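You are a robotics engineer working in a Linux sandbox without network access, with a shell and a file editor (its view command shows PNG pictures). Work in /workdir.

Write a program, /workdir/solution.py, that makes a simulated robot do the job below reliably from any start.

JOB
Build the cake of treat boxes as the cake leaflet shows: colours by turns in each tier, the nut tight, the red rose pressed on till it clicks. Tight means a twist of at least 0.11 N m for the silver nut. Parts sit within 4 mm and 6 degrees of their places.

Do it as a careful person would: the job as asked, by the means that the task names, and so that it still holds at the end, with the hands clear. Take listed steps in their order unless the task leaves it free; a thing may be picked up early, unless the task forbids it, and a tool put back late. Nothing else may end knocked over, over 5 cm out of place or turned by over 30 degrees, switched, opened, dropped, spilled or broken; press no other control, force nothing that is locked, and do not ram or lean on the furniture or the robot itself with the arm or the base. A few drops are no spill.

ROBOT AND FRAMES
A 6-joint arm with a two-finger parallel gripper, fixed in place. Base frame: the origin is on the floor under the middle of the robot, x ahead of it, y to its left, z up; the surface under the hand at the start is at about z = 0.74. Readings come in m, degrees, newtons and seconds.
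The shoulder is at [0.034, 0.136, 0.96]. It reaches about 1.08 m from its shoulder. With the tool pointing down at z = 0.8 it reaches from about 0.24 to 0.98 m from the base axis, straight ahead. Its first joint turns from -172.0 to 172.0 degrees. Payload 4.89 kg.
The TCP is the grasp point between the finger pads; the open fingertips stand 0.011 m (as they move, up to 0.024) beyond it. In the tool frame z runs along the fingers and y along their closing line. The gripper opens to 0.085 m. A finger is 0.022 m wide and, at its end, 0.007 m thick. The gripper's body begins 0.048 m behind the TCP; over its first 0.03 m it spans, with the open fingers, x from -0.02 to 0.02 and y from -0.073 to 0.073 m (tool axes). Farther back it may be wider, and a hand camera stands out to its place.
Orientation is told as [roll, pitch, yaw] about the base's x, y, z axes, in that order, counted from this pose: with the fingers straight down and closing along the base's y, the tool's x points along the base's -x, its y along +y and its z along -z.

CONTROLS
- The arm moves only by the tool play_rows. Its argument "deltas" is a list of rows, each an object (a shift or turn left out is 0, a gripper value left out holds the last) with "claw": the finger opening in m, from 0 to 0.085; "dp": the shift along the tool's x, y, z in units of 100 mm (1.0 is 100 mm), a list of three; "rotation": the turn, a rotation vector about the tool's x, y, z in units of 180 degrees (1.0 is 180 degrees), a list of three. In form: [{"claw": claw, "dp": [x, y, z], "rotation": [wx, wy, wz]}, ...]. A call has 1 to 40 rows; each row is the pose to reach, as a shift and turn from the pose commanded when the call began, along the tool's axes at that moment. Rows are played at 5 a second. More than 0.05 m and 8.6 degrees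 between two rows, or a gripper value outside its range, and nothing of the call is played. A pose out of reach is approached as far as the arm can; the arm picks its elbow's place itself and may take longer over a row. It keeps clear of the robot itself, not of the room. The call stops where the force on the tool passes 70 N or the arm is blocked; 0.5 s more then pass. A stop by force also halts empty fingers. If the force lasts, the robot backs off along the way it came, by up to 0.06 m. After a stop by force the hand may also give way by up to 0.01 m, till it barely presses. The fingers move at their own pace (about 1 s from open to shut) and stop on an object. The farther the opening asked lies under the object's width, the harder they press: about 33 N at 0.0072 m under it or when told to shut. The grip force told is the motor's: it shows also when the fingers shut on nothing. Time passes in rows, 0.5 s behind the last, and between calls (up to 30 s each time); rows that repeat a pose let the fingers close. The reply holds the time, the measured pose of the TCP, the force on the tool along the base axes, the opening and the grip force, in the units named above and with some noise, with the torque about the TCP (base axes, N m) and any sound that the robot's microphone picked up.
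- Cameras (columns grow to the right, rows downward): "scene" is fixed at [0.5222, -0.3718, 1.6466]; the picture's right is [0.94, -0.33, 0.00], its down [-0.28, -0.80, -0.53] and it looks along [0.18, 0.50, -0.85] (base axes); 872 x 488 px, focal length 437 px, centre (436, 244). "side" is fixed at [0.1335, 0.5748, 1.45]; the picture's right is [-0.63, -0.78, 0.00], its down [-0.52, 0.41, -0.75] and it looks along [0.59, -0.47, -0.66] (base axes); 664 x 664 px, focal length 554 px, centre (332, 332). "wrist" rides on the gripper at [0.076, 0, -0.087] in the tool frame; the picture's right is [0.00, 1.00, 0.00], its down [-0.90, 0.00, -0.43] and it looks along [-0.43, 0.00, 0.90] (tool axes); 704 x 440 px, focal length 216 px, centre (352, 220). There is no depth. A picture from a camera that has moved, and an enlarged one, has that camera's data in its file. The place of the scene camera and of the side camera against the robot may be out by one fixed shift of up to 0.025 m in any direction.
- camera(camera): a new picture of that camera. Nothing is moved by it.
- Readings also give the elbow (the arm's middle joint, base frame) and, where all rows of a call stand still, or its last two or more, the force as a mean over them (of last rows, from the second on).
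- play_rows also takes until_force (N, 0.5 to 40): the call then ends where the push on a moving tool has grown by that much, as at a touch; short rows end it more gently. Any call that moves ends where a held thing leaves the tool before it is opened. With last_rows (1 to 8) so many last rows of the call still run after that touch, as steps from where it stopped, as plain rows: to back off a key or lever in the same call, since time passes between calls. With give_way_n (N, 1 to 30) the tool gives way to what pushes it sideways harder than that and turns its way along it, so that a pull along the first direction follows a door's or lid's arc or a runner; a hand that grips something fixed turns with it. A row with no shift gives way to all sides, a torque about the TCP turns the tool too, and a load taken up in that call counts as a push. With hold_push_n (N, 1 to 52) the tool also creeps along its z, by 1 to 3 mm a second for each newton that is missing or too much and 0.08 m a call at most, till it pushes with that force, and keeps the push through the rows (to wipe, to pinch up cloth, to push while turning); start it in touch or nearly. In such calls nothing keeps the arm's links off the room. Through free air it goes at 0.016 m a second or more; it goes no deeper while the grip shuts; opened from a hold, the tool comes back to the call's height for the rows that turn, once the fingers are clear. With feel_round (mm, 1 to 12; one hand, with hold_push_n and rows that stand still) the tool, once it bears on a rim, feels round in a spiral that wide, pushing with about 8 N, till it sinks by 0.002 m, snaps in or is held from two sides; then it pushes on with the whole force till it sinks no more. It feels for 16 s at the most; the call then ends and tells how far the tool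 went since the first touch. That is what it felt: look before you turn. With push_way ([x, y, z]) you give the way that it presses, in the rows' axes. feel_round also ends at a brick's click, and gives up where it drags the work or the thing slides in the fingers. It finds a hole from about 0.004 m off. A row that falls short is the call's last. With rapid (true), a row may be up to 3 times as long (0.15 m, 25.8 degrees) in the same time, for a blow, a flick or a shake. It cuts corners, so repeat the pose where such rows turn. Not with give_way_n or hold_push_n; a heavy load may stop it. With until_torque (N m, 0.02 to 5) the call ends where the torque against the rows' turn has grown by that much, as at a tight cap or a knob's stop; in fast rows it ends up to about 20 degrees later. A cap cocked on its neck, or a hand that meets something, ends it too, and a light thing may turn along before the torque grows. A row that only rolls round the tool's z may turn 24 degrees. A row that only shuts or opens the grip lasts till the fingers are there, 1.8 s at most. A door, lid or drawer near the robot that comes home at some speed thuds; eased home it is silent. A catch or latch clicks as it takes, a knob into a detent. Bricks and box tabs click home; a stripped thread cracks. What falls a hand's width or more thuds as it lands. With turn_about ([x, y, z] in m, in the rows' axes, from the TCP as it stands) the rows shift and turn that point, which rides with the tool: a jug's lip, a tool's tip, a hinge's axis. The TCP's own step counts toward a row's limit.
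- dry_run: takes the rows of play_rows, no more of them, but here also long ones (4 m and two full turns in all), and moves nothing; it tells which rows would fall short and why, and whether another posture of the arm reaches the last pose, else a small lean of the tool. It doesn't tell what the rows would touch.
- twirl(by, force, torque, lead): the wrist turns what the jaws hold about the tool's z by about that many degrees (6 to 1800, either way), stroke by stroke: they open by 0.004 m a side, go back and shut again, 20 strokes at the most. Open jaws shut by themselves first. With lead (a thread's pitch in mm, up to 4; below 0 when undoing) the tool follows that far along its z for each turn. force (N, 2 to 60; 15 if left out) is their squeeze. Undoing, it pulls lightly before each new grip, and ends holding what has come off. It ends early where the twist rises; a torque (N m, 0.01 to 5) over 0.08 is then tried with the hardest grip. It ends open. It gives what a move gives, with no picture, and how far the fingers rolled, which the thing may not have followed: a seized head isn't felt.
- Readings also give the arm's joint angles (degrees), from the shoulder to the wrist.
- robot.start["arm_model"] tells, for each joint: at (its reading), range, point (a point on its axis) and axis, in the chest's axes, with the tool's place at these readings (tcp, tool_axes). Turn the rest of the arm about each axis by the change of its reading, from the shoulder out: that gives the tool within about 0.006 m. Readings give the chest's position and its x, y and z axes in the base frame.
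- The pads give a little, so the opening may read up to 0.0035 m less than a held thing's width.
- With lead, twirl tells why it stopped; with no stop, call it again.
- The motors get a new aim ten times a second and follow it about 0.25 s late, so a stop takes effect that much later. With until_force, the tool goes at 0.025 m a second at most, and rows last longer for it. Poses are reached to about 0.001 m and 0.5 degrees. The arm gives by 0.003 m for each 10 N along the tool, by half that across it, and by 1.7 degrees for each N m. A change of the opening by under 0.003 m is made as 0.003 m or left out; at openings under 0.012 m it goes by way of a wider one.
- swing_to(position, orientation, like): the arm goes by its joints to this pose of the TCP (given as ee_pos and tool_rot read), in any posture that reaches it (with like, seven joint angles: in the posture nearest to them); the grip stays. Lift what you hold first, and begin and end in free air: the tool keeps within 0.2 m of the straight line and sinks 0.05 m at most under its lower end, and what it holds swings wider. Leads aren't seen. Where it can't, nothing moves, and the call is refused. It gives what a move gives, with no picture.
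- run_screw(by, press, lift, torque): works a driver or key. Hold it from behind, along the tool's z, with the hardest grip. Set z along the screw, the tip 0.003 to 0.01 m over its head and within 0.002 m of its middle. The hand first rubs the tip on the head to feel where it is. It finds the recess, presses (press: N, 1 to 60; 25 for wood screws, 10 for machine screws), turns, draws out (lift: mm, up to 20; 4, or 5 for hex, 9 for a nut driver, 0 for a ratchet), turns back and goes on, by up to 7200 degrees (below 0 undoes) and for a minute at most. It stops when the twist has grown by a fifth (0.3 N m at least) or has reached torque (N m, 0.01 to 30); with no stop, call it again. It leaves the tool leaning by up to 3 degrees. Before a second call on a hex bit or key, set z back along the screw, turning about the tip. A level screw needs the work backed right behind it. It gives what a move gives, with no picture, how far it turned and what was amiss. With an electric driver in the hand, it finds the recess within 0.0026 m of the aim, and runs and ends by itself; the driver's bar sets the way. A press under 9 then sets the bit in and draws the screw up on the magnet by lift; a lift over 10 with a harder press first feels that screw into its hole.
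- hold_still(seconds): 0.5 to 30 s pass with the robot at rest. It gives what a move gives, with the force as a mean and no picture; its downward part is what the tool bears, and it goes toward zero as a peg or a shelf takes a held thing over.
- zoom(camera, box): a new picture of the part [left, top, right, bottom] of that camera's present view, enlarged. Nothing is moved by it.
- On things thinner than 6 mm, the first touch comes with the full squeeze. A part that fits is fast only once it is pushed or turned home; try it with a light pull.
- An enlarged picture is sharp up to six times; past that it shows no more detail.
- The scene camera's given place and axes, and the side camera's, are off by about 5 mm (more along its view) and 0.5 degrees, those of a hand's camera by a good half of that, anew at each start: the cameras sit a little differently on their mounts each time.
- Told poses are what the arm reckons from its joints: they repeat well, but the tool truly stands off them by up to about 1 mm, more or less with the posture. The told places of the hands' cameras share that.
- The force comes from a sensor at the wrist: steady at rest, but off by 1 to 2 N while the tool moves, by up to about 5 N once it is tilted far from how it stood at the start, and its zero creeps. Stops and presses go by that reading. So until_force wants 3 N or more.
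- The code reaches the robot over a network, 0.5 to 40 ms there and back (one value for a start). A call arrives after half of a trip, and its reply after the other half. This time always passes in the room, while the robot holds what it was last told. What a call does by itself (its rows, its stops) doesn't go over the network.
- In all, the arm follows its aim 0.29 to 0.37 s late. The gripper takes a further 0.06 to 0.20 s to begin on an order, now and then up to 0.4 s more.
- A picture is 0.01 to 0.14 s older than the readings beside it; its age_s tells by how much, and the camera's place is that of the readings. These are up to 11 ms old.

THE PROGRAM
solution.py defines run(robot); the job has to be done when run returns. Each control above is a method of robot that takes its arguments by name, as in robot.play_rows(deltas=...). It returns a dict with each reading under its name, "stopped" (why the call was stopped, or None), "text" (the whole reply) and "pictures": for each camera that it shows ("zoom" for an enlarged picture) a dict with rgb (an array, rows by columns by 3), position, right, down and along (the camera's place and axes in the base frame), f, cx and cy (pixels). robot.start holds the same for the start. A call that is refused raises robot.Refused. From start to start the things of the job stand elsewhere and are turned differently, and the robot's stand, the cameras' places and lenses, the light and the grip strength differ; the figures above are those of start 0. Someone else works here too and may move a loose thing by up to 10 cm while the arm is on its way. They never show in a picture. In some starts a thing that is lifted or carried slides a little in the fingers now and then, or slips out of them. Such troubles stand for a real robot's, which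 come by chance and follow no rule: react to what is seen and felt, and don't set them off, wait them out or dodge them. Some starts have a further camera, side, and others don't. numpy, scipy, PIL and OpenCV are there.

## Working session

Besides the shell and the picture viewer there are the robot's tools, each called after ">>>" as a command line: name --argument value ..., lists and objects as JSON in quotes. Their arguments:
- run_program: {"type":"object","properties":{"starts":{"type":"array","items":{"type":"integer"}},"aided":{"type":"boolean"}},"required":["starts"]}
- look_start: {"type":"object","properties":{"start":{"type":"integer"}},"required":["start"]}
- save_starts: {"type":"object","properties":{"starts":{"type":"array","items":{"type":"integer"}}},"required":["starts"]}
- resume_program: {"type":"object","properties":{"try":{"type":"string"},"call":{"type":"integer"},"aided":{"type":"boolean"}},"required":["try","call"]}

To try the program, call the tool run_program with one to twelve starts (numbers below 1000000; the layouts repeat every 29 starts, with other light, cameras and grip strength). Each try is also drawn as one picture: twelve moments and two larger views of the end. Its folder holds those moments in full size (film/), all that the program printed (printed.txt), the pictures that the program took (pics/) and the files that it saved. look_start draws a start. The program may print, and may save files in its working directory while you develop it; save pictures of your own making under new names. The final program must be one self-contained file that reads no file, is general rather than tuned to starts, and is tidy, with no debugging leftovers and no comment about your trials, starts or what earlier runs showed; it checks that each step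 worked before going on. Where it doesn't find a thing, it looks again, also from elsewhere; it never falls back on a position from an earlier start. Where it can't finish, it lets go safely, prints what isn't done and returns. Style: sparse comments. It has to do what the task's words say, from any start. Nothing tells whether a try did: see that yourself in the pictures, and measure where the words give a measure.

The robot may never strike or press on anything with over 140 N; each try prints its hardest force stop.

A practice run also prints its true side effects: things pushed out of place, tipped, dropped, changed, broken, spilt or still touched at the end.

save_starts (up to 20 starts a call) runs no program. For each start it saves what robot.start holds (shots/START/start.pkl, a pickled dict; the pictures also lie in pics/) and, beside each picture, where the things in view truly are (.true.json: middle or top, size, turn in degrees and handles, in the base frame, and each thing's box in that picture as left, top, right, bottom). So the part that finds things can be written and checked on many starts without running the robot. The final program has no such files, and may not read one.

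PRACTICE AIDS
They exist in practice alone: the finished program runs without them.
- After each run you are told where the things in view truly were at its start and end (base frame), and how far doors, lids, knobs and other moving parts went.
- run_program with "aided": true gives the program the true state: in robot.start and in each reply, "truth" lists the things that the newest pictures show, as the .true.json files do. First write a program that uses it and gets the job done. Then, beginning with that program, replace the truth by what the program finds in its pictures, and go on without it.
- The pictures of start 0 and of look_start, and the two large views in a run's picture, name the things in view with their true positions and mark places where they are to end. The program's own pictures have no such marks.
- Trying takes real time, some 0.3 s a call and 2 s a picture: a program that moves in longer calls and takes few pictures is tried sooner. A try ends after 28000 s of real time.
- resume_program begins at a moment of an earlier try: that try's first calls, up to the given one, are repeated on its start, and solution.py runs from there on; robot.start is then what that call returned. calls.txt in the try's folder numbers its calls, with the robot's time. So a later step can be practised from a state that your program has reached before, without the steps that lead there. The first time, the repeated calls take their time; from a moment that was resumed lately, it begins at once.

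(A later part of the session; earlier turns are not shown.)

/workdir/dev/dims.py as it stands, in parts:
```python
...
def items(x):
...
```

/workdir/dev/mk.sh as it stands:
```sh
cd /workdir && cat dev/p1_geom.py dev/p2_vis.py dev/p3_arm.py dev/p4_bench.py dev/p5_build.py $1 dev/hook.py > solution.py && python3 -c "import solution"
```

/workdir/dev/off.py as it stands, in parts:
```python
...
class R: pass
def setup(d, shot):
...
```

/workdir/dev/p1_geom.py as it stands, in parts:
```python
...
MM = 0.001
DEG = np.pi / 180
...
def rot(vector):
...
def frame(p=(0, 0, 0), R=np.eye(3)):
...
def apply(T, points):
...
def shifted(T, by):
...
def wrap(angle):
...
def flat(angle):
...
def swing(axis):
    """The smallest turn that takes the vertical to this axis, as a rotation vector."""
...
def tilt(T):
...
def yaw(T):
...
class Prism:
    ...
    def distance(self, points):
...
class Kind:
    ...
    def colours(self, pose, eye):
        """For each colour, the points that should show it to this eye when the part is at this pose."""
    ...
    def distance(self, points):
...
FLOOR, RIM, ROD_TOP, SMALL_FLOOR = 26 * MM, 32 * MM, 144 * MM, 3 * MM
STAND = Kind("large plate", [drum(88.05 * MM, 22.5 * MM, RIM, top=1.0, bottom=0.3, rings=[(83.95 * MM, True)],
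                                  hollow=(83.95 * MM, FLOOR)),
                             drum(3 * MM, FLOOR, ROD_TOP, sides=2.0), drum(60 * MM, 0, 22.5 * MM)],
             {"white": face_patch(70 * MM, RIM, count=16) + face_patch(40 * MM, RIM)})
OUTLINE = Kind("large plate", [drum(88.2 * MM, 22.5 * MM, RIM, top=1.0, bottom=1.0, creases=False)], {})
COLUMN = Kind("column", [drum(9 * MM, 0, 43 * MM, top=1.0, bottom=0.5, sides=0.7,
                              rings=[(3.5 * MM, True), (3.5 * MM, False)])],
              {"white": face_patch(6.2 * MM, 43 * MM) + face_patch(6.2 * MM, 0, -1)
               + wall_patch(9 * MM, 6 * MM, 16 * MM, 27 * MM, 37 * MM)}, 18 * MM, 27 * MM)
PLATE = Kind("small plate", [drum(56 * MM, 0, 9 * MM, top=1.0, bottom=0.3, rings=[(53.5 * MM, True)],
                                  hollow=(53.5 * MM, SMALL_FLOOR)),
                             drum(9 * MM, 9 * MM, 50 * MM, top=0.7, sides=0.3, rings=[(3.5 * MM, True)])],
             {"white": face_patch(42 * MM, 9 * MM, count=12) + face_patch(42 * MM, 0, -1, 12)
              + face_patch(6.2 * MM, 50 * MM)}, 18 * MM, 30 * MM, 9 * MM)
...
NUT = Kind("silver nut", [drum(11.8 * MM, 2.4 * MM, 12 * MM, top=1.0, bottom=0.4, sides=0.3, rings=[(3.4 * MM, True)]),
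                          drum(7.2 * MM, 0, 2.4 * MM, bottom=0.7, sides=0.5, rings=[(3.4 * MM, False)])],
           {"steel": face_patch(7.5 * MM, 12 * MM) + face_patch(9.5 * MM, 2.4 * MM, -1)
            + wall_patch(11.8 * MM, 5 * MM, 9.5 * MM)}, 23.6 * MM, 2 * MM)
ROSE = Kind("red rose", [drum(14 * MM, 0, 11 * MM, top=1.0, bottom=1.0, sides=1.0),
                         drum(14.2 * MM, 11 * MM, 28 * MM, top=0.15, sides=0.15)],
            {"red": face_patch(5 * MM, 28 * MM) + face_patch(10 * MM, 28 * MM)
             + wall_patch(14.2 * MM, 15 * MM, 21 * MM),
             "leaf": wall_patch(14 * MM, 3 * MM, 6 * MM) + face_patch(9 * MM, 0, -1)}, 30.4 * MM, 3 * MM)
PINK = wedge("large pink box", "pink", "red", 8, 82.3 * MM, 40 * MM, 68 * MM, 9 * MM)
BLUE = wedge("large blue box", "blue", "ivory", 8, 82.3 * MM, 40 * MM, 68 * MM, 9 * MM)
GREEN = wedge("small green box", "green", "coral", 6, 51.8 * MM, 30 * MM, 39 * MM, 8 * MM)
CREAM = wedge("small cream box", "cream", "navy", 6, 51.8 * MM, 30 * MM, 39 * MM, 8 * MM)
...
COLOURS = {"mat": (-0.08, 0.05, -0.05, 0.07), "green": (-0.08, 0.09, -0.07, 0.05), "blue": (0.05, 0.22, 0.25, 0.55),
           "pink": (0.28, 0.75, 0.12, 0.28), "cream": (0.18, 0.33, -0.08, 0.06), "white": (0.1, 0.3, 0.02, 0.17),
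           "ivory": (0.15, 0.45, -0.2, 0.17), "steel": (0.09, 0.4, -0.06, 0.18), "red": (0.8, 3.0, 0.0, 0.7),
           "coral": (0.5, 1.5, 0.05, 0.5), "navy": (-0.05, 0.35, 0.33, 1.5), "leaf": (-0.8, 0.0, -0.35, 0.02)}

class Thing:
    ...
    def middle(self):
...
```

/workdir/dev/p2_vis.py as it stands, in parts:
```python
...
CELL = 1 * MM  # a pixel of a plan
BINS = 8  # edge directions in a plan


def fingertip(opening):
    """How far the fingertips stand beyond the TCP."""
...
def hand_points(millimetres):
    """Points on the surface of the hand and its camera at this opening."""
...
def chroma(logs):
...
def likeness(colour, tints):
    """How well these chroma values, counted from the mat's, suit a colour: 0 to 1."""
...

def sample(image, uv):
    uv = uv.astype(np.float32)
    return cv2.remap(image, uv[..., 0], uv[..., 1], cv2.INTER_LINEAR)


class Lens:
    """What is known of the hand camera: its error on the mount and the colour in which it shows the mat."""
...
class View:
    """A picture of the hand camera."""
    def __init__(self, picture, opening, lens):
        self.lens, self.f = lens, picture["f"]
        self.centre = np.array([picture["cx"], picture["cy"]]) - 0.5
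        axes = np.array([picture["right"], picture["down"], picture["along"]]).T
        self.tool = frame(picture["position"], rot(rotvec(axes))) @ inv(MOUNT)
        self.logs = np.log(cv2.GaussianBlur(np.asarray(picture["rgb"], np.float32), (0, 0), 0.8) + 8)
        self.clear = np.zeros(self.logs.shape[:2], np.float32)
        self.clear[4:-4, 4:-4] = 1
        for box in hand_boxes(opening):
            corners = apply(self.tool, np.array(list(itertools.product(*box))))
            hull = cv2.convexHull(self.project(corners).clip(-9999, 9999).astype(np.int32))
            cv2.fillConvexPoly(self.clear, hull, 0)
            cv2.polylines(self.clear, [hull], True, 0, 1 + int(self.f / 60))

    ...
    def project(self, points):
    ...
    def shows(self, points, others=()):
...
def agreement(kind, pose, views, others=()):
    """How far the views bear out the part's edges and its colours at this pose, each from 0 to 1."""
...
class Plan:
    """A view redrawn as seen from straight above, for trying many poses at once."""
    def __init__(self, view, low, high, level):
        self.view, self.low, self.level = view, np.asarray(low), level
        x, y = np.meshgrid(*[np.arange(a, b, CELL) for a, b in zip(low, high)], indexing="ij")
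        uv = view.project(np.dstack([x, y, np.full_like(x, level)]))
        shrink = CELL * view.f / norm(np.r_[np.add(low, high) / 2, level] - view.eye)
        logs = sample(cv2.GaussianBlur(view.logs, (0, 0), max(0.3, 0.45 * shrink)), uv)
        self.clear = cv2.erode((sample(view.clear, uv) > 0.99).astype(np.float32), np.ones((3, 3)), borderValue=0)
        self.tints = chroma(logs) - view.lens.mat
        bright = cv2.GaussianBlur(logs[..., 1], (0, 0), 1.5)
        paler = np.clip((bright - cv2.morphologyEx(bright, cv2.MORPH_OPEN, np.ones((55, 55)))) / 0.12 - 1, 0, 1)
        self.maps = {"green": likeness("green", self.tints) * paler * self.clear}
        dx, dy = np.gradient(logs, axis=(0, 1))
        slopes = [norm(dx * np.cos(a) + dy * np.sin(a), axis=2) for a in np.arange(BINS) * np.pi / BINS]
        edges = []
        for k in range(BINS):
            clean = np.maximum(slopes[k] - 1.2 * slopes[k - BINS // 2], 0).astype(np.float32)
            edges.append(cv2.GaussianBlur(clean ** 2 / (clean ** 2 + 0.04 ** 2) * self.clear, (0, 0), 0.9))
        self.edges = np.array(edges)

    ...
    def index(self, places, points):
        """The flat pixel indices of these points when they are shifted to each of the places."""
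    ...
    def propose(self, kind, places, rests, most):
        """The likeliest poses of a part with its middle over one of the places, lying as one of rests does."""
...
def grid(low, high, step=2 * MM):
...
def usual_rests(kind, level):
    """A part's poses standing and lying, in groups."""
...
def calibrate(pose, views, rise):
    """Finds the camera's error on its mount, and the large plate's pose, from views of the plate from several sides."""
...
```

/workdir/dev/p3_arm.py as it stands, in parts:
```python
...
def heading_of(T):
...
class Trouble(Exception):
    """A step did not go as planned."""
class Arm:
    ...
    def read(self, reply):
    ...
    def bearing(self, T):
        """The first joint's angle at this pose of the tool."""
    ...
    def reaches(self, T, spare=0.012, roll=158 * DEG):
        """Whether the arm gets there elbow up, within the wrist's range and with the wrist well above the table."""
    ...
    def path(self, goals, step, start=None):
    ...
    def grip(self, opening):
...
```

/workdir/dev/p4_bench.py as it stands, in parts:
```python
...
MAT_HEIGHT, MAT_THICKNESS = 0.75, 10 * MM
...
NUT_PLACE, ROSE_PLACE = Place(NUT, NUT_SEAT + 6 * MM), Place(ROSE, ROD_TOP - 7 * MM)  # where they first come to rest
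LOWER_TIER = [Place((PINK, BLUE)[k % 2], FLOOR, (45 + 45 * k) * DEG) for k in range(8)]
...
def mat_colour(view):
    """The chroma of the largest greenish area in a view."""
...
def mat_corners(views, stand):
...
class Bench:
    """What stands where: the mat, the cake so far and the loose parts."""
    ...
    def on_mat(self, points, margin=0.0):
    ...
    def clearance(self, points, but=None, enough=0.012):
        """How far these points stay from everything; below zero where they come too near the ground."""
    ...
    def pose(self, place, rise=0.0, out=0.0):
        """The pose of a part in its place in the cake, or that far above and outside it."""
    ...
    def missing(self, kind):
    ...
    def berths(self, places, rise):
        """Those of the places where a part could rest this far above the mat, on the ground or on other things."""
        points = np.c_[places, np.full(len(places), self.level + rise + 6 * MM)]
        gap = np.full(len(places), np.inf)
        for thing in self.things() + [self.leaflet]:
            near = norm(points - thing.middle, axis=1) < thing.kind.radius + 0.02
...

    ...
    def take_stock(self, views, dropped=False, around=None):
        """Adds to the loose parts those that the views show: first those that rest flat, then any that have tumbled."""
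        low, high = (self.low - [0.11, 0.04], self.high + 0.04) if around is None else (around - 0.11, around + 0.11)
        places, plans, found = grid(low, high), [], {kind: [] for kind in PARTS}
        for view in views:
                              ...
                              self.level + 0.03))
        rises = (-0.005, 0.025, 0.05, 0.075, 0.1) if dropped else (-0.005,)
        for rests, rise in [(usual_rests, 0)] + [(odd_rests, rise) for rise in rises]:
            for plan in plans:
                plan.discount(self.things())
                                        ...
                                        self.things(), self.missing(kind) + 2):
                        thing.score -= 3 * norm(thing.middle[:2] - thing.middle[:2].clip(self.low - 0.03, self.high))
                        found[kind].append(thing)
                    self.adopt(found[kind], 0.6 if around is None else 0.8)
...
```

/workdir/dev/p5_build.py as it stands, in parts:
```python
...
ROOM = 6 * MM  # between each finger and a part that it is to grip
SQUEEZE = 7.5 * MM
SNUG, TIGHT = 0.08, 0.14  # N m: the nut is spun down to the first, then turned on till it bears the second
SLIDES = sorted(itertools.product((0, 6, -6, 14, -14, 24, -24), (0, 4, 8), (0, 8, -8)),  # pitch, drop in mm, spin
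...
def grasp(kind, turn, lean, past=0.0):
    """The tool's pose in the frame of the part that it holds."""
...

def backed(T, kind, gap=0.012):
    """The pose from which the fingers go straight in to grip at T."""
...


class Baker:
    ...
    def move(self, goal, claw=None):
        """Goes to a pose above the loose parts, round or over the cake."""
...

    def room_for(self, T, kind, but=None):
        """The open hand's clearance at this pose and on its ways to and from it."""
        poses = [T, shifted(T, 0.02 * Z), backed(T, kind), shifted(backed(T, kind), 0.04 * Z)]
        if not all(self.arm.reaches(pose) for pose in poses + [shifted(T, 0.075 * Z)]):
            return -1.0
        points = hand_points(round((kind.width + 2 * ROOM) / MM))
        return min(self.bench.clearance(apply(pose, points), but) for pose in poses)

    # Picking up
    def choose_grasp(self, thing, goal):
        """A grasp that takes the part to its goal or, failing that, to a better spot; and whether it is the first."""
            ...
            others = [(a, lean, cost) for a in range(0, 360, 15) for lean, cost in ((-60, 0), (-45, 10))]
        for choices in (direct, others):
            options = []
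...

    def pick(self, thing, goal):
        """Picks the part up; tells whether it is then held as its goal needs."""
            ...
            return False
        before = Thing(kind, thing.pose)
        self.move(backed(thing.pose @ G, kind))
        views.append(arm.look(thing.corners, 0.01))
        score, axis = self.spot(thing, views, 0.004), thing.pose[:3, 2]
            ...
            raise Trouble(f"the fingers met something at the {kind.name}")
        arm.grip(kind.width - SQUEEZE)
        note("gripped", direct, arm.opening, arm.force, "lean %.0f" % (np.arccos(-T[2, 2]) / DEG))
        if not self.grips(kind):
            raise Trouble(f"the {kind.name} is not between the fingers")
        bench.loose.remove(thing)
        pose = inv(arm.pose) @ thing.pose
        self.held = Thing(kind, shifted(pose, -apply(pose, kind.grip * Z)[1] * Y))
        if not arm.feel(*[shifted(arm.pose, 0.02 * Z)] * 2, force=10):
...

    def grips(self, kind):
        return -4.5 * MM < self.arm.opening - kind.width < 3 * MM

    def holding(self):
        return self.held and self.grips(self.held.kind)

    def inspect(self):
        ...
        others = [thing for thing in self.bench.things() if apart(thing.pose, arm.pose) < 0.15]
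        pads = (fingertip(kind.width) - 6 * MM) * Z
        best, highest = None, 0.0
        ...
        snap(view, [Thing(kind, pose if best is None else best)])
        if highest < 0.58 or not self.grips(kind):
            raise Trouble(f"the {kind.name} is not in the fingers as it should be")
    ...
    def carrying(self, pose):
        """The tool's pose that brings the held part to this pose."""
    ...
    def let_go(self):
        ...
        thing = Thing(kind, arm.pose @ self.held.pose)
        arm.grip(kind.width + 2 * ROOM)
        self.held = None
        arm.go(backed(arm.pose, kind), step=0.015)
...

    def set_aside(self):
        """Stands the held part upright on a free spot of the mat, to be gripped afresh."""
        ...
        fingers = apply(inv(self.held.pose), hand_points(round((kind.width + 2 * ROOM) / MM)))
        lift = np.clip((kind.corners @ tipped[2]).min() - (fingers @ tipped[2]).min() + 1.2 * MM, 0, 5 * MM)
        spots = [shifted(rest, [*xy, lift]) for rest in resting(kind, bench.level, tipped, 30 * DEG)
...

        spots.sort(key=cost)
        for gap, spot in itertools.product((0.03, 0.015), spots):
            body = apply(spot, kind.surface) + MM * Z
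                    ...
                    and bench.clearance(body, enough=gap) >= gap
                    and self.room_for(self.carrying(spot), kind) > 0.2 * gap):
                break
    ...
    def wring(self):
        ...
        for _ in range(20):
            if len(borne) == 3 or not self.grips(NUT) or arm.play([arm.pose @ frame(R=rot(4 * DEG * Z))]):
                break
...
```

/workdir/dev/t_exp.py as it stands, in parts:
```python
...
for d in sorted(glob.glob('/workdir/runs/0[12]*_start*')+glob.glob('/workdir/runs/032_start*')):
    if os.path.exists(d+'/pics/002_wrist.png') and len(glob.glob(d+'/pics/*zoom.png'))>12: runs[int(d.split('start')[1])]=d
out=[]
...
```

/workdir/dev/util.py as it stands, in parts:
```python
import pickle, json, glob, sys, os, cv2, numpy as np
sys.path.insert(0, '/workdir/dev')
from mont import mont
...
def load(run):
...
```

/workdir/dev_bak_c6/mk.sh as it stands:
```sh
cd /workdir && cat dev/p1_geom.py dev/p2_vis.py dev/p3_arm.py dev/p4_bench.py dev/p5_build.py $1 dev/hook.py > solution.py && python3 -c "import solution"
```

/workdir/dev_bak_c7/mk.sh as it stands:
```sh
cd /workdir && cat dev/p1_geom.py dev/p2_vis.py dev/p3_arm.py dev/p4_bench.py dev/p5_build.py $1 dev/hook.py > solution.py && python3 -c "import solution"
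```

```bash
cd /workdir && ls shots | sort -n | tr '\n' ' '; ls dev | tr '\n' ' '; grep -n "likeness\|\.tints\|chroma(" dev/p[1-5]_[gvab]*.py | grep -v v14 | cut -c1-190
```

```text
0 1 2 3 4 5 6 7 8 9 10 11 12 13 14 15 16 17 18 19 20 21 22 23 24 25 26 27 28 49 base0.py dev_029.py dims.py dims2.py dims3.py exp.py extract.py final.py final_v1.py fliptest.py hook.py lastcake.py lib.py mk.sh mont.py off.py p1_geom.py p2_vis.py p3_arm.py p47.pkl p4_bench.py p4_old.py p5_build.py p5_old.py p5_v14.py raw.py replay.py res_nut.py showlog.py snaps.py sol_017.py sol_022.py stress.py stress2.py sum.py t_47.py t_c26.py t_check.py t_collar.py t_collar2.py t_crop.py t_exp.py t_find.py t_follow.py t_g20.py t_grasps.py t_hand.py t_hand2.py t_hit.py t_leaf.py t_leaf2.py t_leaf3.py t_mom.py t_mount.py t_nut3.py t_nutlog.py t_odd.py t_odd1.py t_odd2.py t_out.py t_replay.py t_rim.py t_rim2.py t_rim3.py t_stock.py t_stock2.py t_surv.py t_survey.py t_tw.py t_wr.py tri.py util.py x0.pkl dev/p2_vis.py:37:def chroma(logs):
dev/p2_vis.py:41:def likeness(colour, tints):
dev/p2_vis.py:106:        tints = cv2.GaussianBlur(chroma(self.logs), (0, 0), 1) - self.lens.mat
dev/p2_vis.py:107:        other.logs = np.dstack([4.8 - likeness("mat", tints)] * 3)
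dev/p2_vis.py:197:            tints = chroma(sample(view.logs, view.project(spots)[None])[0]) - view.lens.mat
dev/p2_vis.py:198:            colours.setdefault(colour, []).extend(likeness(colour, tints)[view.shows(spots, others)])
dev/p2_vis.py:214:        self.tints = chroma(logs) - view.lens.mat
dev/p2_vis.py:217:        self.maps = {"green": likeness("green", self.tints) * paler * self.clear}
dev/p2_vis.py:228:            self.maps[name] = likeness(name, self.tints) * self.clear
dev/p4_bench.py:20:    tints = cv2.GaussianBlur(chroma(view.logs), (0, 0), 1)
dev/p4_bench.py:32:        mat |= (likeness("mat", chroma(sample(view.logs, uv)) - view.lens.mat) > 0.5) & (sample(view.clear, uv) > 0.99)
dev/p4_bench.py:46:        before, behind = np.split(chroma(sample(view.logs, uv))[..., 1], 2, axis=1)
```

```bash
cd /workdir && export OMP_NUM_THREADS=1 OPENBLAS_NUM_THREADS=1 && cat > dev/t_reg.py <<'E'
# usage: t_reg.py SRC GAIN PART [starts]
import sys
SRC,GAIN,PART=sys.argv[1],float(sys.argv[2]),sys.argv[3]
sys.path.insert(0,'/workdir/dev')
from util import *
for _f in ('p1_geom','p2_vis','p3_arm','p4_bench','p5_build'): exec(compile(open(f'/workdir/{SRC}/{_f}.py').read(), _f, 'exec'))
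np.set_printoptions(precision=2, suppress=True, linewidth=200)
Thing.__repr__ = lambda t: "<%s %s y%.0f t%.0f s%.2f>" % (t.kind.name, (t.middle / MM).round(0), yaw(t.pose) / DEG, tilt(t.pose) / DEG, t.score)
def note(*a): pass
def getview(f,lens):
    p=json.load(open(f[:-3]+'json')); im=cv2.imread(f)[...,::-1]
    if GAIN!=1: im=np.clip(im*G,0,255).astype(np.uint8)
    p['rgb']=im; return View(p,0.085,lens)
runs={}
for d in sorted(glob.glob('/workdir/runs/0[1-9]*_start*')):
    if os.path.exists(d+'/pics/002_wrist.png') and len(glob.glob(d+'/pics/*zoom.png'))>12: runs[int(d.split('start')[1])]=d
keys=sorted(runs)
if len(sys.argv)>4: keys=[int(k) for k in sys.argv[4].split(',')]
if PART!='all': keys=keys[int(PART)::2]
NAMES={'cake column':COLUMN,'small cake plate':PLATE,'large blue wedge box':BLUE,'large pink wedge box':PINK,'small green wedge box':GREEN,'small cream wedge box':CREAM}
import time
for k in keys:
    d=runs[k]; lens=Lens(); t0=time.process_time()
    fs=sorted(glob.glob(d+'/pics/*zoom.png'))[:8]
    G=GAIN/np.mean([np.median(cv2.imread(f)[...,1]) for f in fs[:6]])
    try:
        v=getview(d+'/pics/002_wrist.png',lens); lens.mat=mat_colour(v)
        low, high = np.array([0.3, -0.5]), np.array([1.05, 0.6])
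        found=Plan(v,low,high,0.75+RIM).propose(OUTLINE, grid(low, high, 3 * MM), [frame(0.75 * Z)], 1)[0]
        vs=[getview(f,lens) for f in fs]
        st=calibrate(found.pose,vs,5*MM); ag=agreement(STAND,st,vs[6:])[0]; st[2,3]=0.7495; st=calibrate(st,vs,0.1*MM)
        b=Bench(st,vs[:6]) if SRC=='dev' else Bench(st,*mat_corners(vs[:6],st)); b.take_stock(vs[:6])
    except Exception as e:
        print(k,'EXC',repr(e)); continue
    truth={}
    for f in glob.glob(f'/workdir/shots/{k%29}/pics/*.true.json'):
        for x in json.load(open(f))['things']:
            if x['name'] in NAMES: truth[tuple(x['centre'])]=NAMES[x['name']]
    miss=[(kind.name,c) for c,kind in truth.items() if not any(t.kind is kind and norm(t.middle-c)<0.009 for t in b.loose)]
    false=[t for t in b.loose if t.kind not in (NUT,ROSE) and not any(t.kind is kind and norm(t.middle-c)<0.009 for c,kind in truth.items())]
    nr=[t for t in b.loose if t.kind in (NUT,ROSE)]
    odd=[t for t in nr if t.score<0.6]+[kind.name+' missing' for kind in (NUT,ROSE) if b.missing(kind)]
    print(k,'stand %.2f %.2f min %.2f cpu %.0f'%(found.score,ag,min(t.score for t in b.loose),time.process_time()-t0),'NR',*[(t.middle[:2]/MM).round() for t in nr],*(['MISS',miss] if miss else []),*(['FALSE',false] if false else []),*(['ODD',odd] if odd else []),flush=True)
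E
python3 - <<'E'
p='dev/p2_vis.py'
s=open(p).read()
a=s.index('def likeness(colour, tints):'); b=s.index('def sample(')
s=s[:a]+'''def likeness(colour, logs, mat):
    """How well these pixels suit a colour, from 0 to 1, in a camera that shows the mat with this chroma."""
    low, high = np.array(COLOURS[colour], np.float32).reshape(2, 2).T + mat
    tints = chroma(logs)
    more = np.float32(0.15 * (colour != "mat")) * (logs > BURNT)  # a burnt-out channel may truly be brighter
    off = np.maximum(np.maximum(low - tints - more[..., [0, 2]], tints - more[..., 1:2] - high), 0)
    return np.exp(-0.5 * (off ** 2).sum(-1) / 0.035 ** 2)


'''+s[b:]
s=s.replace('''BINS = 8  # edge directions in a plan
''','''BINS = 8  # edge directions in a plan
DARK = 8  # added to a pixel's values before their logarithm is taken
BURNT = np.log(250 + DARK)
''')
s=s.replace("(0, 0), 0.8) + 8)","(0, 0), 0.8) + DARK)")
s=s.replace('''        tints = cv2.GaussianBlur(chroma(self.logs), (0, 0), 1) - self.lens.mat
        other.logs = np.dstack([4.8 - likeness("mat", tints)] * 3)
''','''        other.logs = np.dstack([4.8 - likeness("mat", cv2.GaussianBlur(self.logs, (0, 0), 1), self.lens.mat)] * 3)
''')
s=s.replace('''            tints = chroma(sample(view.logs, view.project(spots)[None])[0]) - view.lens.mat
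            colours.setdefault(colour, []).extend(likeness(colour, tints)[view.shows(spots, others)])
''','''            suits = likeness(colour, sample(view.logs, view.project(spots)[None])[0], view.lens.mat)
            colours.setdefault(colour, []).extend(suits[view.shows(spots, others)])
''')
s=s.replace("        logs = sample(cv2.GaussianBlur(view.logs, (0, 0), max(0.3, 0.45 * shrink)), uv)\n","        self.logs = logs = sample(cv2.GaussianBlur(view.logs, (0, 0), max(0.3, 0.45 * shrink)), uv)\n")
s=s.replace("        self.tints = chroma(logs) - view.lens.mat\n","")
s=s.replace('likeness("green", self.tints)','likeness("green", logs, view.lens.mat)')
s=s.replace('likeness(name, self.tints)','likeness(name, self.logs, self.view.lens.mat)')
open(p,'w').write(s)
p='dev/p4_bench.py'
s=open(p).read()
s=s.replace('likeness("mat", chroma(sample(view.logs, uv)) - view.lens.mat)','likeness("mat", sample(view.logs, uv), view.lens.mat)')
s=s.replace('''        low, high = (self.low - [0.11, 0.04], self.high + 0.04) if around is None else (around - 0.11, around + 0.11)
''','''        low, high = self.low - [0.11, 0.04], self.high + [0.08, 0.04]
        if around is not None:
            low, high = around - 0.11, around + 0.11
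''')
s=s.replace('''                        thing.score -= 3 * norm(thing.middle[:2] - thing.middle[:2].clip(self.low - 0.03, self.high))
''','''                        nearest = thing.middle[:2].clip(self.low - 0.03, self.high + [0.05, 0])
                        thing.score -= 3 * norm(thing.middle[:2] - nearest)
''')
open(p,'w').write(s)
p='dev/p1_geom.py'
s=open(p).read()
s=s.replace('"navy": (-0.05, 0.35, 0.33, 1.5)','"navy": (-0.05, 0.45, 0.33, 1.5)')
open(p,'w').write(s)
E
python3 dev/t_reg.py dev 1 0 26,20,49,34,66,35 & python3 dev/t_reg.py dev 1 1 26,20,49,34,66,35; wait
```

```text
26 stand 0.82 0.93 min 0.72 cpu 49 NR [519. -12.] [532.  65.]
20 stand 0.93 0.87 min 0.45 cpu 80 NR [544.  30.] [453.  62.] MISS [('large blue box', (0.887, 0.182, 0.757))] FALSE [<large blue box [888. 190. 767.] y96 t90 s0.45>]
49 stand 0.90 0.92 min 0.66 cpu 69 NR [544.  30.] [454.  62.] MISS [('large blue box', (0.887, 0.182, 0.757))]
34 stand 0.90 0.84 min 0.64 cpu 44 NR [614. -38.] [590.  43.]
66 stand 0.92 0.88 min 0.72 cpu 42 NR [546. -54.] [588.  53.]
35 stand 0.88 0.93 min 0.74 cpu 47 NR [694.  14.] [651.  65.]
```

```bash
cd /workdir && export OMP_NUM_THREADS=1 OPENBLAS_NUM_THREADS=1 && python3 - <<'E'
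p='dev/p4_bench.py'
s=open(p).read()
s=s.replace('''        for rests, rise in [(usual_rests, 0)] + [(odd_rests, rise) for rise in rises]:
''','''        for rests, rise in [(usual_rests, 0), (usual_rests, -MAT_THICKNESS)] + [(odd_rests, rise) for rise in rises]:
''')
s=s.replace('''        points = np.c_[places, np.full(len(places), self.level + rise + 6 * MM)]
''','''        if rise <= -MAT_THICKNESS:
            places = places[~self.on_mat(places)]
        points = np.c_[places, np.full(len(places), self.level + rise + 6 * MM)]
''')
open(p,'w').write(s)
E
python3 dev/t_reg.py dev 1 0 20,49 & python3 dev/t_reg.py dev 1 1 20,49; wait; python3 dev/t_g20.py
```

```text
49 stand 0.90 0.92 min 0.66 cpu 43 NR [544.  30.] [454.  62.]
20 stand 0.93 0.87 min 0.62 cpu 44 NR [544.  30.] [453.  62.]
leaflet 0.83 [84.  0.  0.] -2.0
[ 0.49 -0.37] [0.84 0.43]
<large blue box [866.2 208.3 763.9] yaw 96 tilt 89 s 0.75>
  none
-45 6 30:--50.0 45:--49.9 60:--50.0 75:--50.0 90:--49.9 105:--50.0
-45 3 30:--49.9 45:--50.0 60:--50.0 75:--50.0 90:--49.7 105:--50.0
-45 0 30:--50.0 45:--50.0 60:--49.9 75:--50.0 90:--50.0 105:--49.9
-60 6 15:--1000.0 30:--49.9 45:--49.9 60:--49.6 75:--49.6 90:--50.0 105:--49.9 120:--1000.0
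-60 3 15:--1000.0 30:--49.9 45:--50.0 60:--49.9 75:--49.8 90:--49.8 105:--49.9 120:--1000.0
-60 0 15:--50.0 30:--50.0 45:--49.9 60:--49.7 75:--49.9 90:--49.4 105:--49.9 120:--49.9
-75 6 15:--49.8 30:--49.9 45:--49.9 60:--49.9 75:--47.3 90:--42.4 105:--46.5 120:--49.0
-75 3 15:--49.9 30:--49.9 45:--49.9 60:--49.6 75:--45.7 90:--40.8 105:--45.0 120:--49.6
-75 0 15:--49.8 30:--49.9 45:--49.8 60:--49.3 75:--44.2 90:--39.2 105:--43.4 120:--49.6
-85 6 15:--49.8 30:--49.9 45:--44.2 60:--34.0 75:--26.0 90:--20.7 105:--25.2 120:--32.9
-85 3 15:--49.9 30:--49.8 45:--43.0 60:--32.6 75:--24.4 90:--19.1 105:--23.6 120:--31.5
-85 0 15:--49.7 30:--49.8 45:--41.9 60:--31.2 75:--22.9 90:--17.4 105:--22.0 120:--30.0
-90 6 15:--49.8 30:--46.8 45:--34.2 60:R-23.3 75:--14.8 90:--9.3 105:--13.9 120:--22.1
-90 3 15:--49.9 30:--46.0 45:--33.1 60:R-21.9 75:--13.2 90:--7.6 105:--12.3 120:--20.6
-90 0 15:--49.7 30:--45.2 45:--31.9 60:R-20.4 75:--11.6 90:--6.0 105:--10.7 120:--19.2
<red rose [467.4  61.4 753.2] yaw 179 tilt 88 s 0.62>
   False [0.45 0.07 0.77] [ 0.2  -0.26 -0.94] -1.7485071063472328 12.0
```

```bash
cd /workdir && export OMP_NUM_THREADS=1 OPENBLAS_NUM_THREADS=1 && python3 - <<'E'
p='dev/p5_build.py'
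s=open(p).read()
def rep(a,b,n=1):
    global s
    assert s.count(a)==n,(a,s.count(a))
    s=s.replace(a,b)
rep('''SQUEEZE = 7.5 * MM
''','''SQUEEZE, LIGHT_SQUEEZE = 7.5 * MM, 2.5 * MM
''')
rep('''def backed(T, kind, gap=0.012):''','''def body_grasp(kind, turn, way):
    """The tool's pose in the frame of a box that it holds by lid and bottom, short of the flower."""
    out = flat(turn)
    tip = max(kind.width / 2 + 3 * MM, (kind.corners @ out).max() - 20 * MM)
    axes = np.c_[np.cross(out, way * Z), way * Z, -out]
    return frame((tip + fingertip(kind.ledge)) * out + kind.ledge / 2 * Z, axes)


def by_body(G):
    return abs(G[2, 1]) > 0.7


def breadth(kind, G):
    """The width that the fingers span in this grasp."""
    return kind.ledge if by_body(G) else kind.width


def backed(T, kind, gap=0.012):''')
rep('''    def room_for(self, T, kind, but=None):
        """The open hand's clearance at this pose and on its ways to and from it."""
''','''    def room_for(self, kind, pose, G, but=None):
        """The open hand's clearance in this grasp of a part at this pose, and on its ways to and from it."""
        T = pose @ G
''')
rep('''        if not all(self.arm.reaches(pose) for pose in poses + [shifted(T, 0.075 * Z)]):
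            return -1.0
        points = hand_points(round((kind.width + 2 * ROOM) / MM))
        return min(self.bench.clearance(apply(pose, points), but) for pose in poses)
''','''        if not all(self.arm.reaches(tool) for tool in poses + [shifted(T, 0.075 * Z)]):
            return -1.0
        points = hand_points(round((breadth(kind, G) + 2 * ROOM) / MM))
        return min(self.bench.clearance(apply(tool, points), but) for tool in poses)
''')
a=s.index('        for choices in (direct, others):'); b=s.index('    def pick(self')
s=s[:a]+'''        direct, others = [[(cost - past / 6, side @ grasp(kind, turn * DEG, lean * DEG, past * MM))
                           for turn, lean, cost in choices for past in ((6, 3, 0) if lean else (6,))]
                          for choices in (direct, others)]
        bodily = [(0, body_grasp(kind, way * turn * DEG, side)) for turn in (60, 75, 90, 165, 180) if kind.orbit
                  for way, side in itertools.product((1, -1), repeat=2)]
        for choices in (direct, others, bodily):
            options = []
            for (cost, G), end in itertools.product(choices, ends):
                T = thing.pose @ end @ G
                if T[2, 2] < -0.48:
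                    options.append((cost + abs(wrap(heading_of(T) - self.arm.bearing(T))) + 8 * (1 + T[2, 2]), end, G))
            best, lowest = None, np.inf
            for cost, end, G in sorted(options, key=lambda option: option[0]):
                if cost >= lowest:
                    break
                room = self.room_for(kind, thing.pose @ end, G, thing)
                if choices is direct and kind.orbit and room > 0:
                    room = min(room, self.room_for(kind, goal, G, thing))
                cost += (0.012 - room) / MM
                if room > (2 if choices is direct else 0.5) * MM and cost < lowest:
                    best, lowest = (end, G), cost
            if best:
                thing.pose = thing.pose @ best[0]
                return best[1], choices is direct
        return None, False

'''+s[b:]
rep('''        before = Thing(kind, thing.pose)
        self.move(backed(thing.pose @ G, kind))
''','''        before, width = Thing(kind, thing.pose), breadth(kind, G)
        self.move(backed(thing.pose @ G, kind), claw=width + 2 * ROOM)
''')
rep("arm.grip(kind.width - SQUEEZE)","arm.grip(width - (LIGHT_SQUEEZE if by_body(G) else SQUEEZE))")
rep('''        if not self.grips(kind):
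            raise Trouble(f"the {kind.name} is not between the fingers")''','''        if not self.grips(width):
            raise Trouble(f"the {kind.name} is not between the fingers")''')
rep("-apply(pose, kind.grip * Z)[1] * Y","-apply(pose, G[:3, 3])[1] * Y")
rep('''    def grips(self, kind):
        return -4.5 * MM < self.arm.opening - kind.width < 3 * MM

    def holding(self):
        return self.held and self.grips(self.held.kind)
''','''    def grips(self, width):
        return -4.5 * MM < self.arm.opening - width < 3 * MM

    def held_width(self):
        return breadth(self.held.kind, inv(self.held.pose))

    def holding(self):
        return self.held and self.grips(self.held_width())
''')
rep("pads = (fingertip(kind.width) - 6 * MM) * Z","pads = (fingertip(self.held_width()) - 6 * MM) * Z")
rep("if highest < 0.58 or not self.grips(kind):","if highest < 0.58 or not self.holding():")
rep('''        arm.grip(kind.width + 2 * ROOM)
        self.held = None''','''        arm.grip(self.held_width() + 2 * ROOM)
        self.held = None''')
rep("not self.grips(NUT) or","not self.grips(NUT.width) or")
a=s.index('    def set_aside(self):'); b=s.index('        lift = np.clip(')
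s=s[:a]+'''    def attitude(self):
        """How the held part can be set down: upright, or as near to that as the grasp allows."""
        kind, fingers = self.held.kind, self.held.pose[2, :3]
        if by_body(inv(self.held.pose)):
            return min((rests[0][:3, :3] for rests in usual_rests(kind, 0)), key=lambda R: R[2] @ fingers)
        lean = swing(-fingers)
        # An upturned part is laid on its side first; a box held from the side is set on its edge, to tip home.
        give = 90 * DEG if norm(lean) > 90 * DEG else max(norm(lean) - 45 * DEG, 0) * bool(kind.orbit)
        return rot(-lean * give / (norm(lean) + 1e-9))

    def set_aside(self):
        """Puts the held part on a free spot of the mat, to be gripped afresh."""
        arm, bench, kind = self.arm, self.bench, self.held.kind
        G, tipped = inv(self.held.pose), self.attitude()
        fingers = apply(G, hand_points(round((self.held_width() + 2 * ROOM) / MM)))
'''+s[b:]
rep('''        spots.sort(key=cost)
''','''        def better(spot):
            following = self.choose_grasp(Thing(kind, spot), spot)[0]
            return following is not None and not by_body(following)

        spots.sort(key=cost)
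''')
rep('''                    and self.room_for(self.carrying(spot), kind) > 0.2 * gap):''','''                    and self.room_for(kind, spot, G) > 0.2 * gap and (not by_body(G) or better(spot))):''')
open(p,'w').write(s)
E
cat > dev/t_g20.py <<'E'
exec(open('/workdir/dev/off.py').read())
import time
B=setup('/workdir/runs/032_start20',20); b=B.bench
for t in b.loose:
    t0=time.time(); G,direct=B.choose_grasp(t,b.pose(LOWER_TIER[7] if t.kind in(PINK,BLUE) else ROSE_PLACE))
    if G is None: print(t,'  none')
    elif tilt(t.pose)>0.1 or not t.kind.orbit:
        T=t.pose@G; print(t,direct,by_body(G),T[:3,3]/MM,T[:3,2],heading_of(T)/DEG,B.room_for(t.kind,t.pose,G,t)/MM,'self',t.distance(apply(T,hand_points(round(breadth(t.kind,G)/MM)+12))).min()/MM,np.linalg.det(G),time.time()-t0)
E
python3 dev/t_g20.py; sed -n '/def choose_grasp/,/def pick/p' dev/p5_build.py
```

```text
leaflet 0.83 [84.  0.  0.] -2.0
<small plate [ 798.6 -148.8  749.5] yaw 173 tilt 0 s 0.81> True False [ 798.64 -148.77  803.81] [ 0. -0. -1.] -21.978948725606717 12.0 self 6.018117743033366 1.0 0.033719539642333984
<column [528.6 104.2 749.5] yaw -160 tilt 0 s 0.90> True False [521.02 105.56 798.54] [ 0.42 -0.07 -0.91] -10.081469089694012 12.0 self 5.999718088322675 1.0000000000000002 0.03244519233703613
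<silver nut [543.6  30.  749.5] yaw -99 tilt 0 s 0.79> True False [543.6   30.   775.44] [ 0.  0. -1.] -9.019592551071966 12.0 self 6.175005656876351 1.0 0.030792713165283203
<large blue box [866.2 208.3 764.8] yaw 96 tilt 89 s 0.75> False True [886.33 206.98 799.  ] [-0.03 -0.13 -0.99] 73.25674467878576 12.0 self 4.658583781066556 1.0 0.04102373123168945
<red rose [467.4  61.4 753.5] yaw 176 tilt 88 s 0.62> False False [449.91  67.78 773.35] [ 0.2  -0.26 -0.94] -1.7485071063472328 12.0 self 6.802219842423521 0.9999999999999999 0.04192829132080078
    def choose_grasp(self, thing, goal):
        """A grasp that takes the part to its goal or, failing that, to a better spot; and whether it is the first."""
        kind, thing.pose = thing.kind, self.bench.settled(thing)
        if kind.orbit:
            # The camera makes a box out best from its rounded side.
            direct = [(side + turn, 0, cost + abs(turn) / 10)
                      for side, cost in ((180, 0), (0, 16)) for turn in range(-60, 61, 20)]
        else:
            axis = thing.pose[:3, 2]
            thing.pose = frame(thing.pose[:3, 3], rot(swing(axis)) @ rot(np.arctan2(axis[1], axis[0]) * Z))
            direct = [(a, 25 * (kind is COLUMN), 0) for a in range(0, 360, 15)]
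        others = [(a, lean, abs(lean) / 5) for a in range(0, 360, 15) for lean in (0, 15, 25, 35, -25, -45, -60, -75)]
        side, ends = np.eye(4), [np.eye(4)] + [kind.over] * (kind is COLUMN)
        if kind in (NUT, ROSE) and thing.pose[2, 2] < -0.4:
            side, direct = kind.over, []
            others = [(a, lean, cost) for a in range(0, 360, 15) for lean, cost in ((-60, 0), (-45, 10))]
        direct, others = [[(cost - past / 6, side @ grasp(kind, turn * DEG, lean * DEG, past * MM))
                           for turn, lean, cost in choices for past in ((6, 3, 0) if lean else (6,))]
                          for choices in (direct, others)]
        bodily = [(0, body_grasp(kind, way * turn * DEG, side)) for turn in (60, 75, 90, 165, 180) if kind.orbit
                  for way, side in itertools.product((1, -1), repeat=2)]
        for choices in (direct, others, bodily):
            options = []
            for (cost, G), end in itertools.product(choices, ends):
                T = thing.pose @ end @ G
                if T[2, 2] < -0.48:
                    options.append((cost + abs(wrap(heading_of(T) - self.arm.bearing(T))) + 8 * (1 + T[2, 2]), end, G))
            best, lowest = None, np.inf
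            for cost, end, G in sorted(options, key=lambda option: option[0]):
                if cost >= lowest:
                    break
                room = self.room_for(kind, thing.pose @ end, G, thing)
                if choices is direct and kind.orbit and room > 0:
                    room = min(room, self.room_for(kind, goal, G, thing))
                cost += (0.012 - room) / MM
                if room > (2 if choices is direct else 0.5) * MM and cost < lowest:
                    best, lowest = (end, G), cost
            if best:
                thing.pose = thing.pose @ best[0]
                return best[1], choices is direct
        return None, False

    def pick(self, thing, goal):
```

```bash
cd /workdir && sh dev/mk.sh && tail -3 solution.py | cut -c1-100
```

```text
    finally:
        note("end, cpu %.0f" % (_time.process_time() - t))
        _pickle.dump(_spy._log, open("log.pkl", "wb")); _pickle.dump(_snaps, open("snaps.pkl", "wb")
```

>>> run_program --starts '[20,26,49]'

```text
start 20: the program ran to its end; ended at 1011 s after 432 calls; force stops 0; side effects: none; picture: runs/036_start20/film.png
truly, at the start (base frame, m): cake column middle [0.529, 0.104, 0.771], turned -159.0 degrees; small cake plate middle [0.799, -0.149, 0.775], turned 101.0 degrees; large blue wedge box middle [0.887, 0.182, 0.757], turned 74.0 degrees; large pink wedge box middle [0.676, 0.174, 0.777], turned -90.0 degrees; large blue wedge box middle [0.539, 0.19, 0.777], turned 73.0 degrees; large pink wedge box middle [0.778, 0.284, 0.777], turned 176.0 degrees; large blue wedge box middle [0.674, 0.286, 0.777], turned -170.0 degrees; large pink wedge box middle [0.525, 0.314, 0.777], turned 31.0 degrees; large blue wedge box middle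 [0.778, 0.375, 0.777], turned 171.0 degrees; large pink wedge box middle [0.674, 0.377, 0.777], turned -177.0 degrees; small green wedge box middle [0.603, -0.125, 0.772], turned 98.0 degrees; small cream wedge box middle [0.684, -0.226, 0.772], turned 65.0 degrees; small green wedge box middle [0.688, -0.296, 0.772], turned 108.0 degrees; small cream wedge box middle [0.509, -0.14, 0.772], turned -72.0 degrees; small green wedge box middle [0.515, -0.232, 0.772], turned -159.0 degrees; small cream wedge box middle [0.533, -0.32, 0.772], turned 92.0 degrees
truly, at the end (base frame, m): cake column middle [0.697, 0.03, 0.797], turned -165.0 degrees; small cake plate middle [0.697, 0.03, 0.844], turned 119.0 degrees; large blue wedge box middle [0.743, 0.03, 0.803], turned 0.0 degrees; large pink wedge box middle [0.73, 0.063, 0.803], turned 45.0 degrees; large blue wedge box middle [0.651, 0.029, 0.803], turned 180.0 degrees; large pink wedge box middle [0.664, 0.063, 0.803], turned 135.0 degrees; large blue wedge box middle [0.697, 0.076, 0.803], turned 90.0 degrees; large pink wedge box middle [0.664, -0.003, 0.803], turned -135.0 degrees; large blue wedge box middle [0.697, -0.016, 0.803], turned -91.0 degrees; large pink wedge box middle [0.729, -0.003, 0.803], turned -45.0 degrees; small green wedge box middle [0.724, 0.045, 0.844], turned 30.0 degrees; small cream wedge box middle [0.67, 0.014, 0.844], turned -150.0 degrees; small green wedge box middle [0.697, -0.001, 0.844], turned -90.0 degrees; small cream wedge box middle [0.697, 0.06, 0.844], turned 90.0 degrees; small green wedge box middle [0.67, 0.045, 0.844], turned 150.0 degrees; small cream wedge box middle [0.723, 0.014, 0.844], turned -31.0 degrees

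start 26: the program ran to its end; ended at 984 s after 432 calls; force stops 0; side effects: none; picture: runs/036_start26/film.png
truly, at the start (base frame, m): cake column middle [0.54, 0.179, 0.771], turned -101.0 degrees; small cake plate middle [0.806, -0.108, 0.775], turned -86.0 degrees; large blue wedge box middle [0.778, 0.243, 0.777], turned -173.0 degrees; large pink wedge box middle [0.674, 0.241, 0.777], turned 171.0 degrees; large blue wedge box middle [0.57, 0.243, 0.777], turned -177.0 degrees; large pink wedge box middle [0.778, 0.334, 0.777], turned 176.0 degrees; large blue wedge box middle [0.674, 0.336, 0.777], turned -170.0 degrees; large pink wedge box middle [0.513, 0.396, 0.777], turned 8.0 degrees; large blue wedge box middle [0.778, 0.425, 0.777], turned 171.0 degrees; large pink wedge box middle [0.674, 0.427, 0.777], turned -177.0 degrees; small green wedge box middle [0.678, -0.056, 0.772], turned 49.0 degrees; small cream wedge box middle [0.632, -0.182, 0.772], turned -116.0 degrees; small green wedge box middle [0.66, -0.283, 0.772], turned -52.0 degrees; small cream wedge box middle [0.534, -0.084, 0.772], turned 127.0 degrees; small green wedge box middle [0.555, -0.172, 0.772], turned -170.0 degrees; small cream wedge box middle [0.555, -0.26, 0.772], turned -173.0 degrees
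truly, at the end (base frame, m): cake column middle [0.697, 0.08, 0.797], turned -165.0 degrees; small cake plate middle [0.697, 0.08, 0.844], turned -67.0 degrees; large blue wedge box middle [0.698, 0.126, 0.803], turned 90.0 degrees; large pink wedge box middle [0.73, 0.113, 0.803], turned 45.0 degrees; large blue wedge box middle [0.651, 0.081, 0.803], turned 180.0 degrees; large pink wedge box middle [0.665, 0.113, 0.803], turned 135.0 degrees; large blue wedge box middle [0.696, 0.035, 0.803], turned -91.0 degrees; large pink wedge box middle [0.664, 0.049, 0.803], turned -135.0 degrees; large blue wedge box middle [0.742, 0.08, 0.803], turned 0.0 degrees; large pink wedge box middle [0.73, 0.048, 0.803], turned -46.0 degrees; small green wedge box middle [0.724, 0.096, 0.844], turned 30.0 degrees; small cream wedge box middle [0.67, 0.064, 0.844], turned -150.0 degrees; small green wedge box middle [0.697, 0.049, 0.844], turned -91.0 degrees; small cream wedge box middle [0.697, 0.111, 0.844], turned 91.0 degrees; small green wedge box middle [0.671, 0.095, 0.844], turned 150.0 degrees; small cream wedge box middle [0.724, 0.065, 0.844], turned -30.0 degrees

start 49: the program ran to its end; ended at 1036 s after 440 calls; force stops 0; side effects: none; picture: runs/036_start49/film.png
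truly, at the start (base frame, m): cake column middle [0.529, 0.104, 0.771], turned -159.0 degrees; small cake plate middle [0.799, -0.149, 0.775], turned 101.0 degrees; large blue wedge box middle [0.887, 0.182, 0.757], turned 74.0 degrees; large pink wedge box middle [0.676, 0.174, 0.777], turned -90.0 degrees; large blue wedge box middle [0.539, 0.19, 0.777], turned 73.0 degrees; large pink wedge box middle [0.778, 0.284, 0.777], turned 176.0 degrees; large blue wedge box middle [0.674, 0.286, 0.777], turned -170.0 degrees; large pink wedge box middle [0.525, 0.314, 0.777], turned 31.0 degrees; large blue wedge box middle [0.778, 0.375, 0.777], turned 171.0 degrees; large pink wedge box middle [0.674, 0.377, 0.777], turned -177.0 degrees; small green wedge box middle [0.603, -0.125, 0.772], turned 98.0 degrees; small cream wedge box middle [0.684, -0.226, 0.772], turned 65.0 degrees; small green wedge box middle [0.688, -0.296, 0.772], turned 108.0 degrees; small cream wedge box middle [0.509, -0.14, 0.772], turned -72.0 degrees; small green wedge box middle [0.515, -0.232, 0.772], turned -159.0 degrees; small cream wedge box middle [0.533, -0.32, 0.772], turned 92.0 degrees
truly, at the end (base frame, m): cake column middle [0.697, 0.03, 0.797], turned -163.0 degrees; small cake plate middle [0.696, 0.03, 0.844], turned 110.0 degrees; large blue wedge box middle [0.743, 0.031, 0.803], turned 0.0 degrees; large pink wedge box middle [0.729, 0.063, 0.803], turned 45.0 degrees; large blue wedge box middle [0.697, 0.076, 0.803], turned 90.0 degrees; large pink wedge box middle [0.664, 0.062, 0.803], turned 135.0 degrees; large blue wedge box middle [0.651, 0.029, 0.803], turned 179.0 degrees; large pink wedge box middle [0.664, -0.003, 0.803], turned -136.0 degrees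; large blue wedge box middle [0.696, -0.016, 0.803], turned -90.0 degrees; large pink wedge box middle [0.729, -0.002, 0.803], turned -45.0 degrees; small green wedge box middle [0.723, 0.046, 0.844], turned 30.0 degrees; small cream wedge box middle [0.669, 0.014, 0.844], turned -151.0 degrees; small green wedge box middle [0.697, -0.001, 0.844], turned -90.0 degrees; small cream wedge box middle [0.696, 0.061, 0.844], turned 90.0 degrees; small green wedge box middle [0.669, 0.045, 0.844], turned 150.0 degrees; small cream wedge box middle [0.723, 0.015, 0.844], turned -31.0 degrees
```

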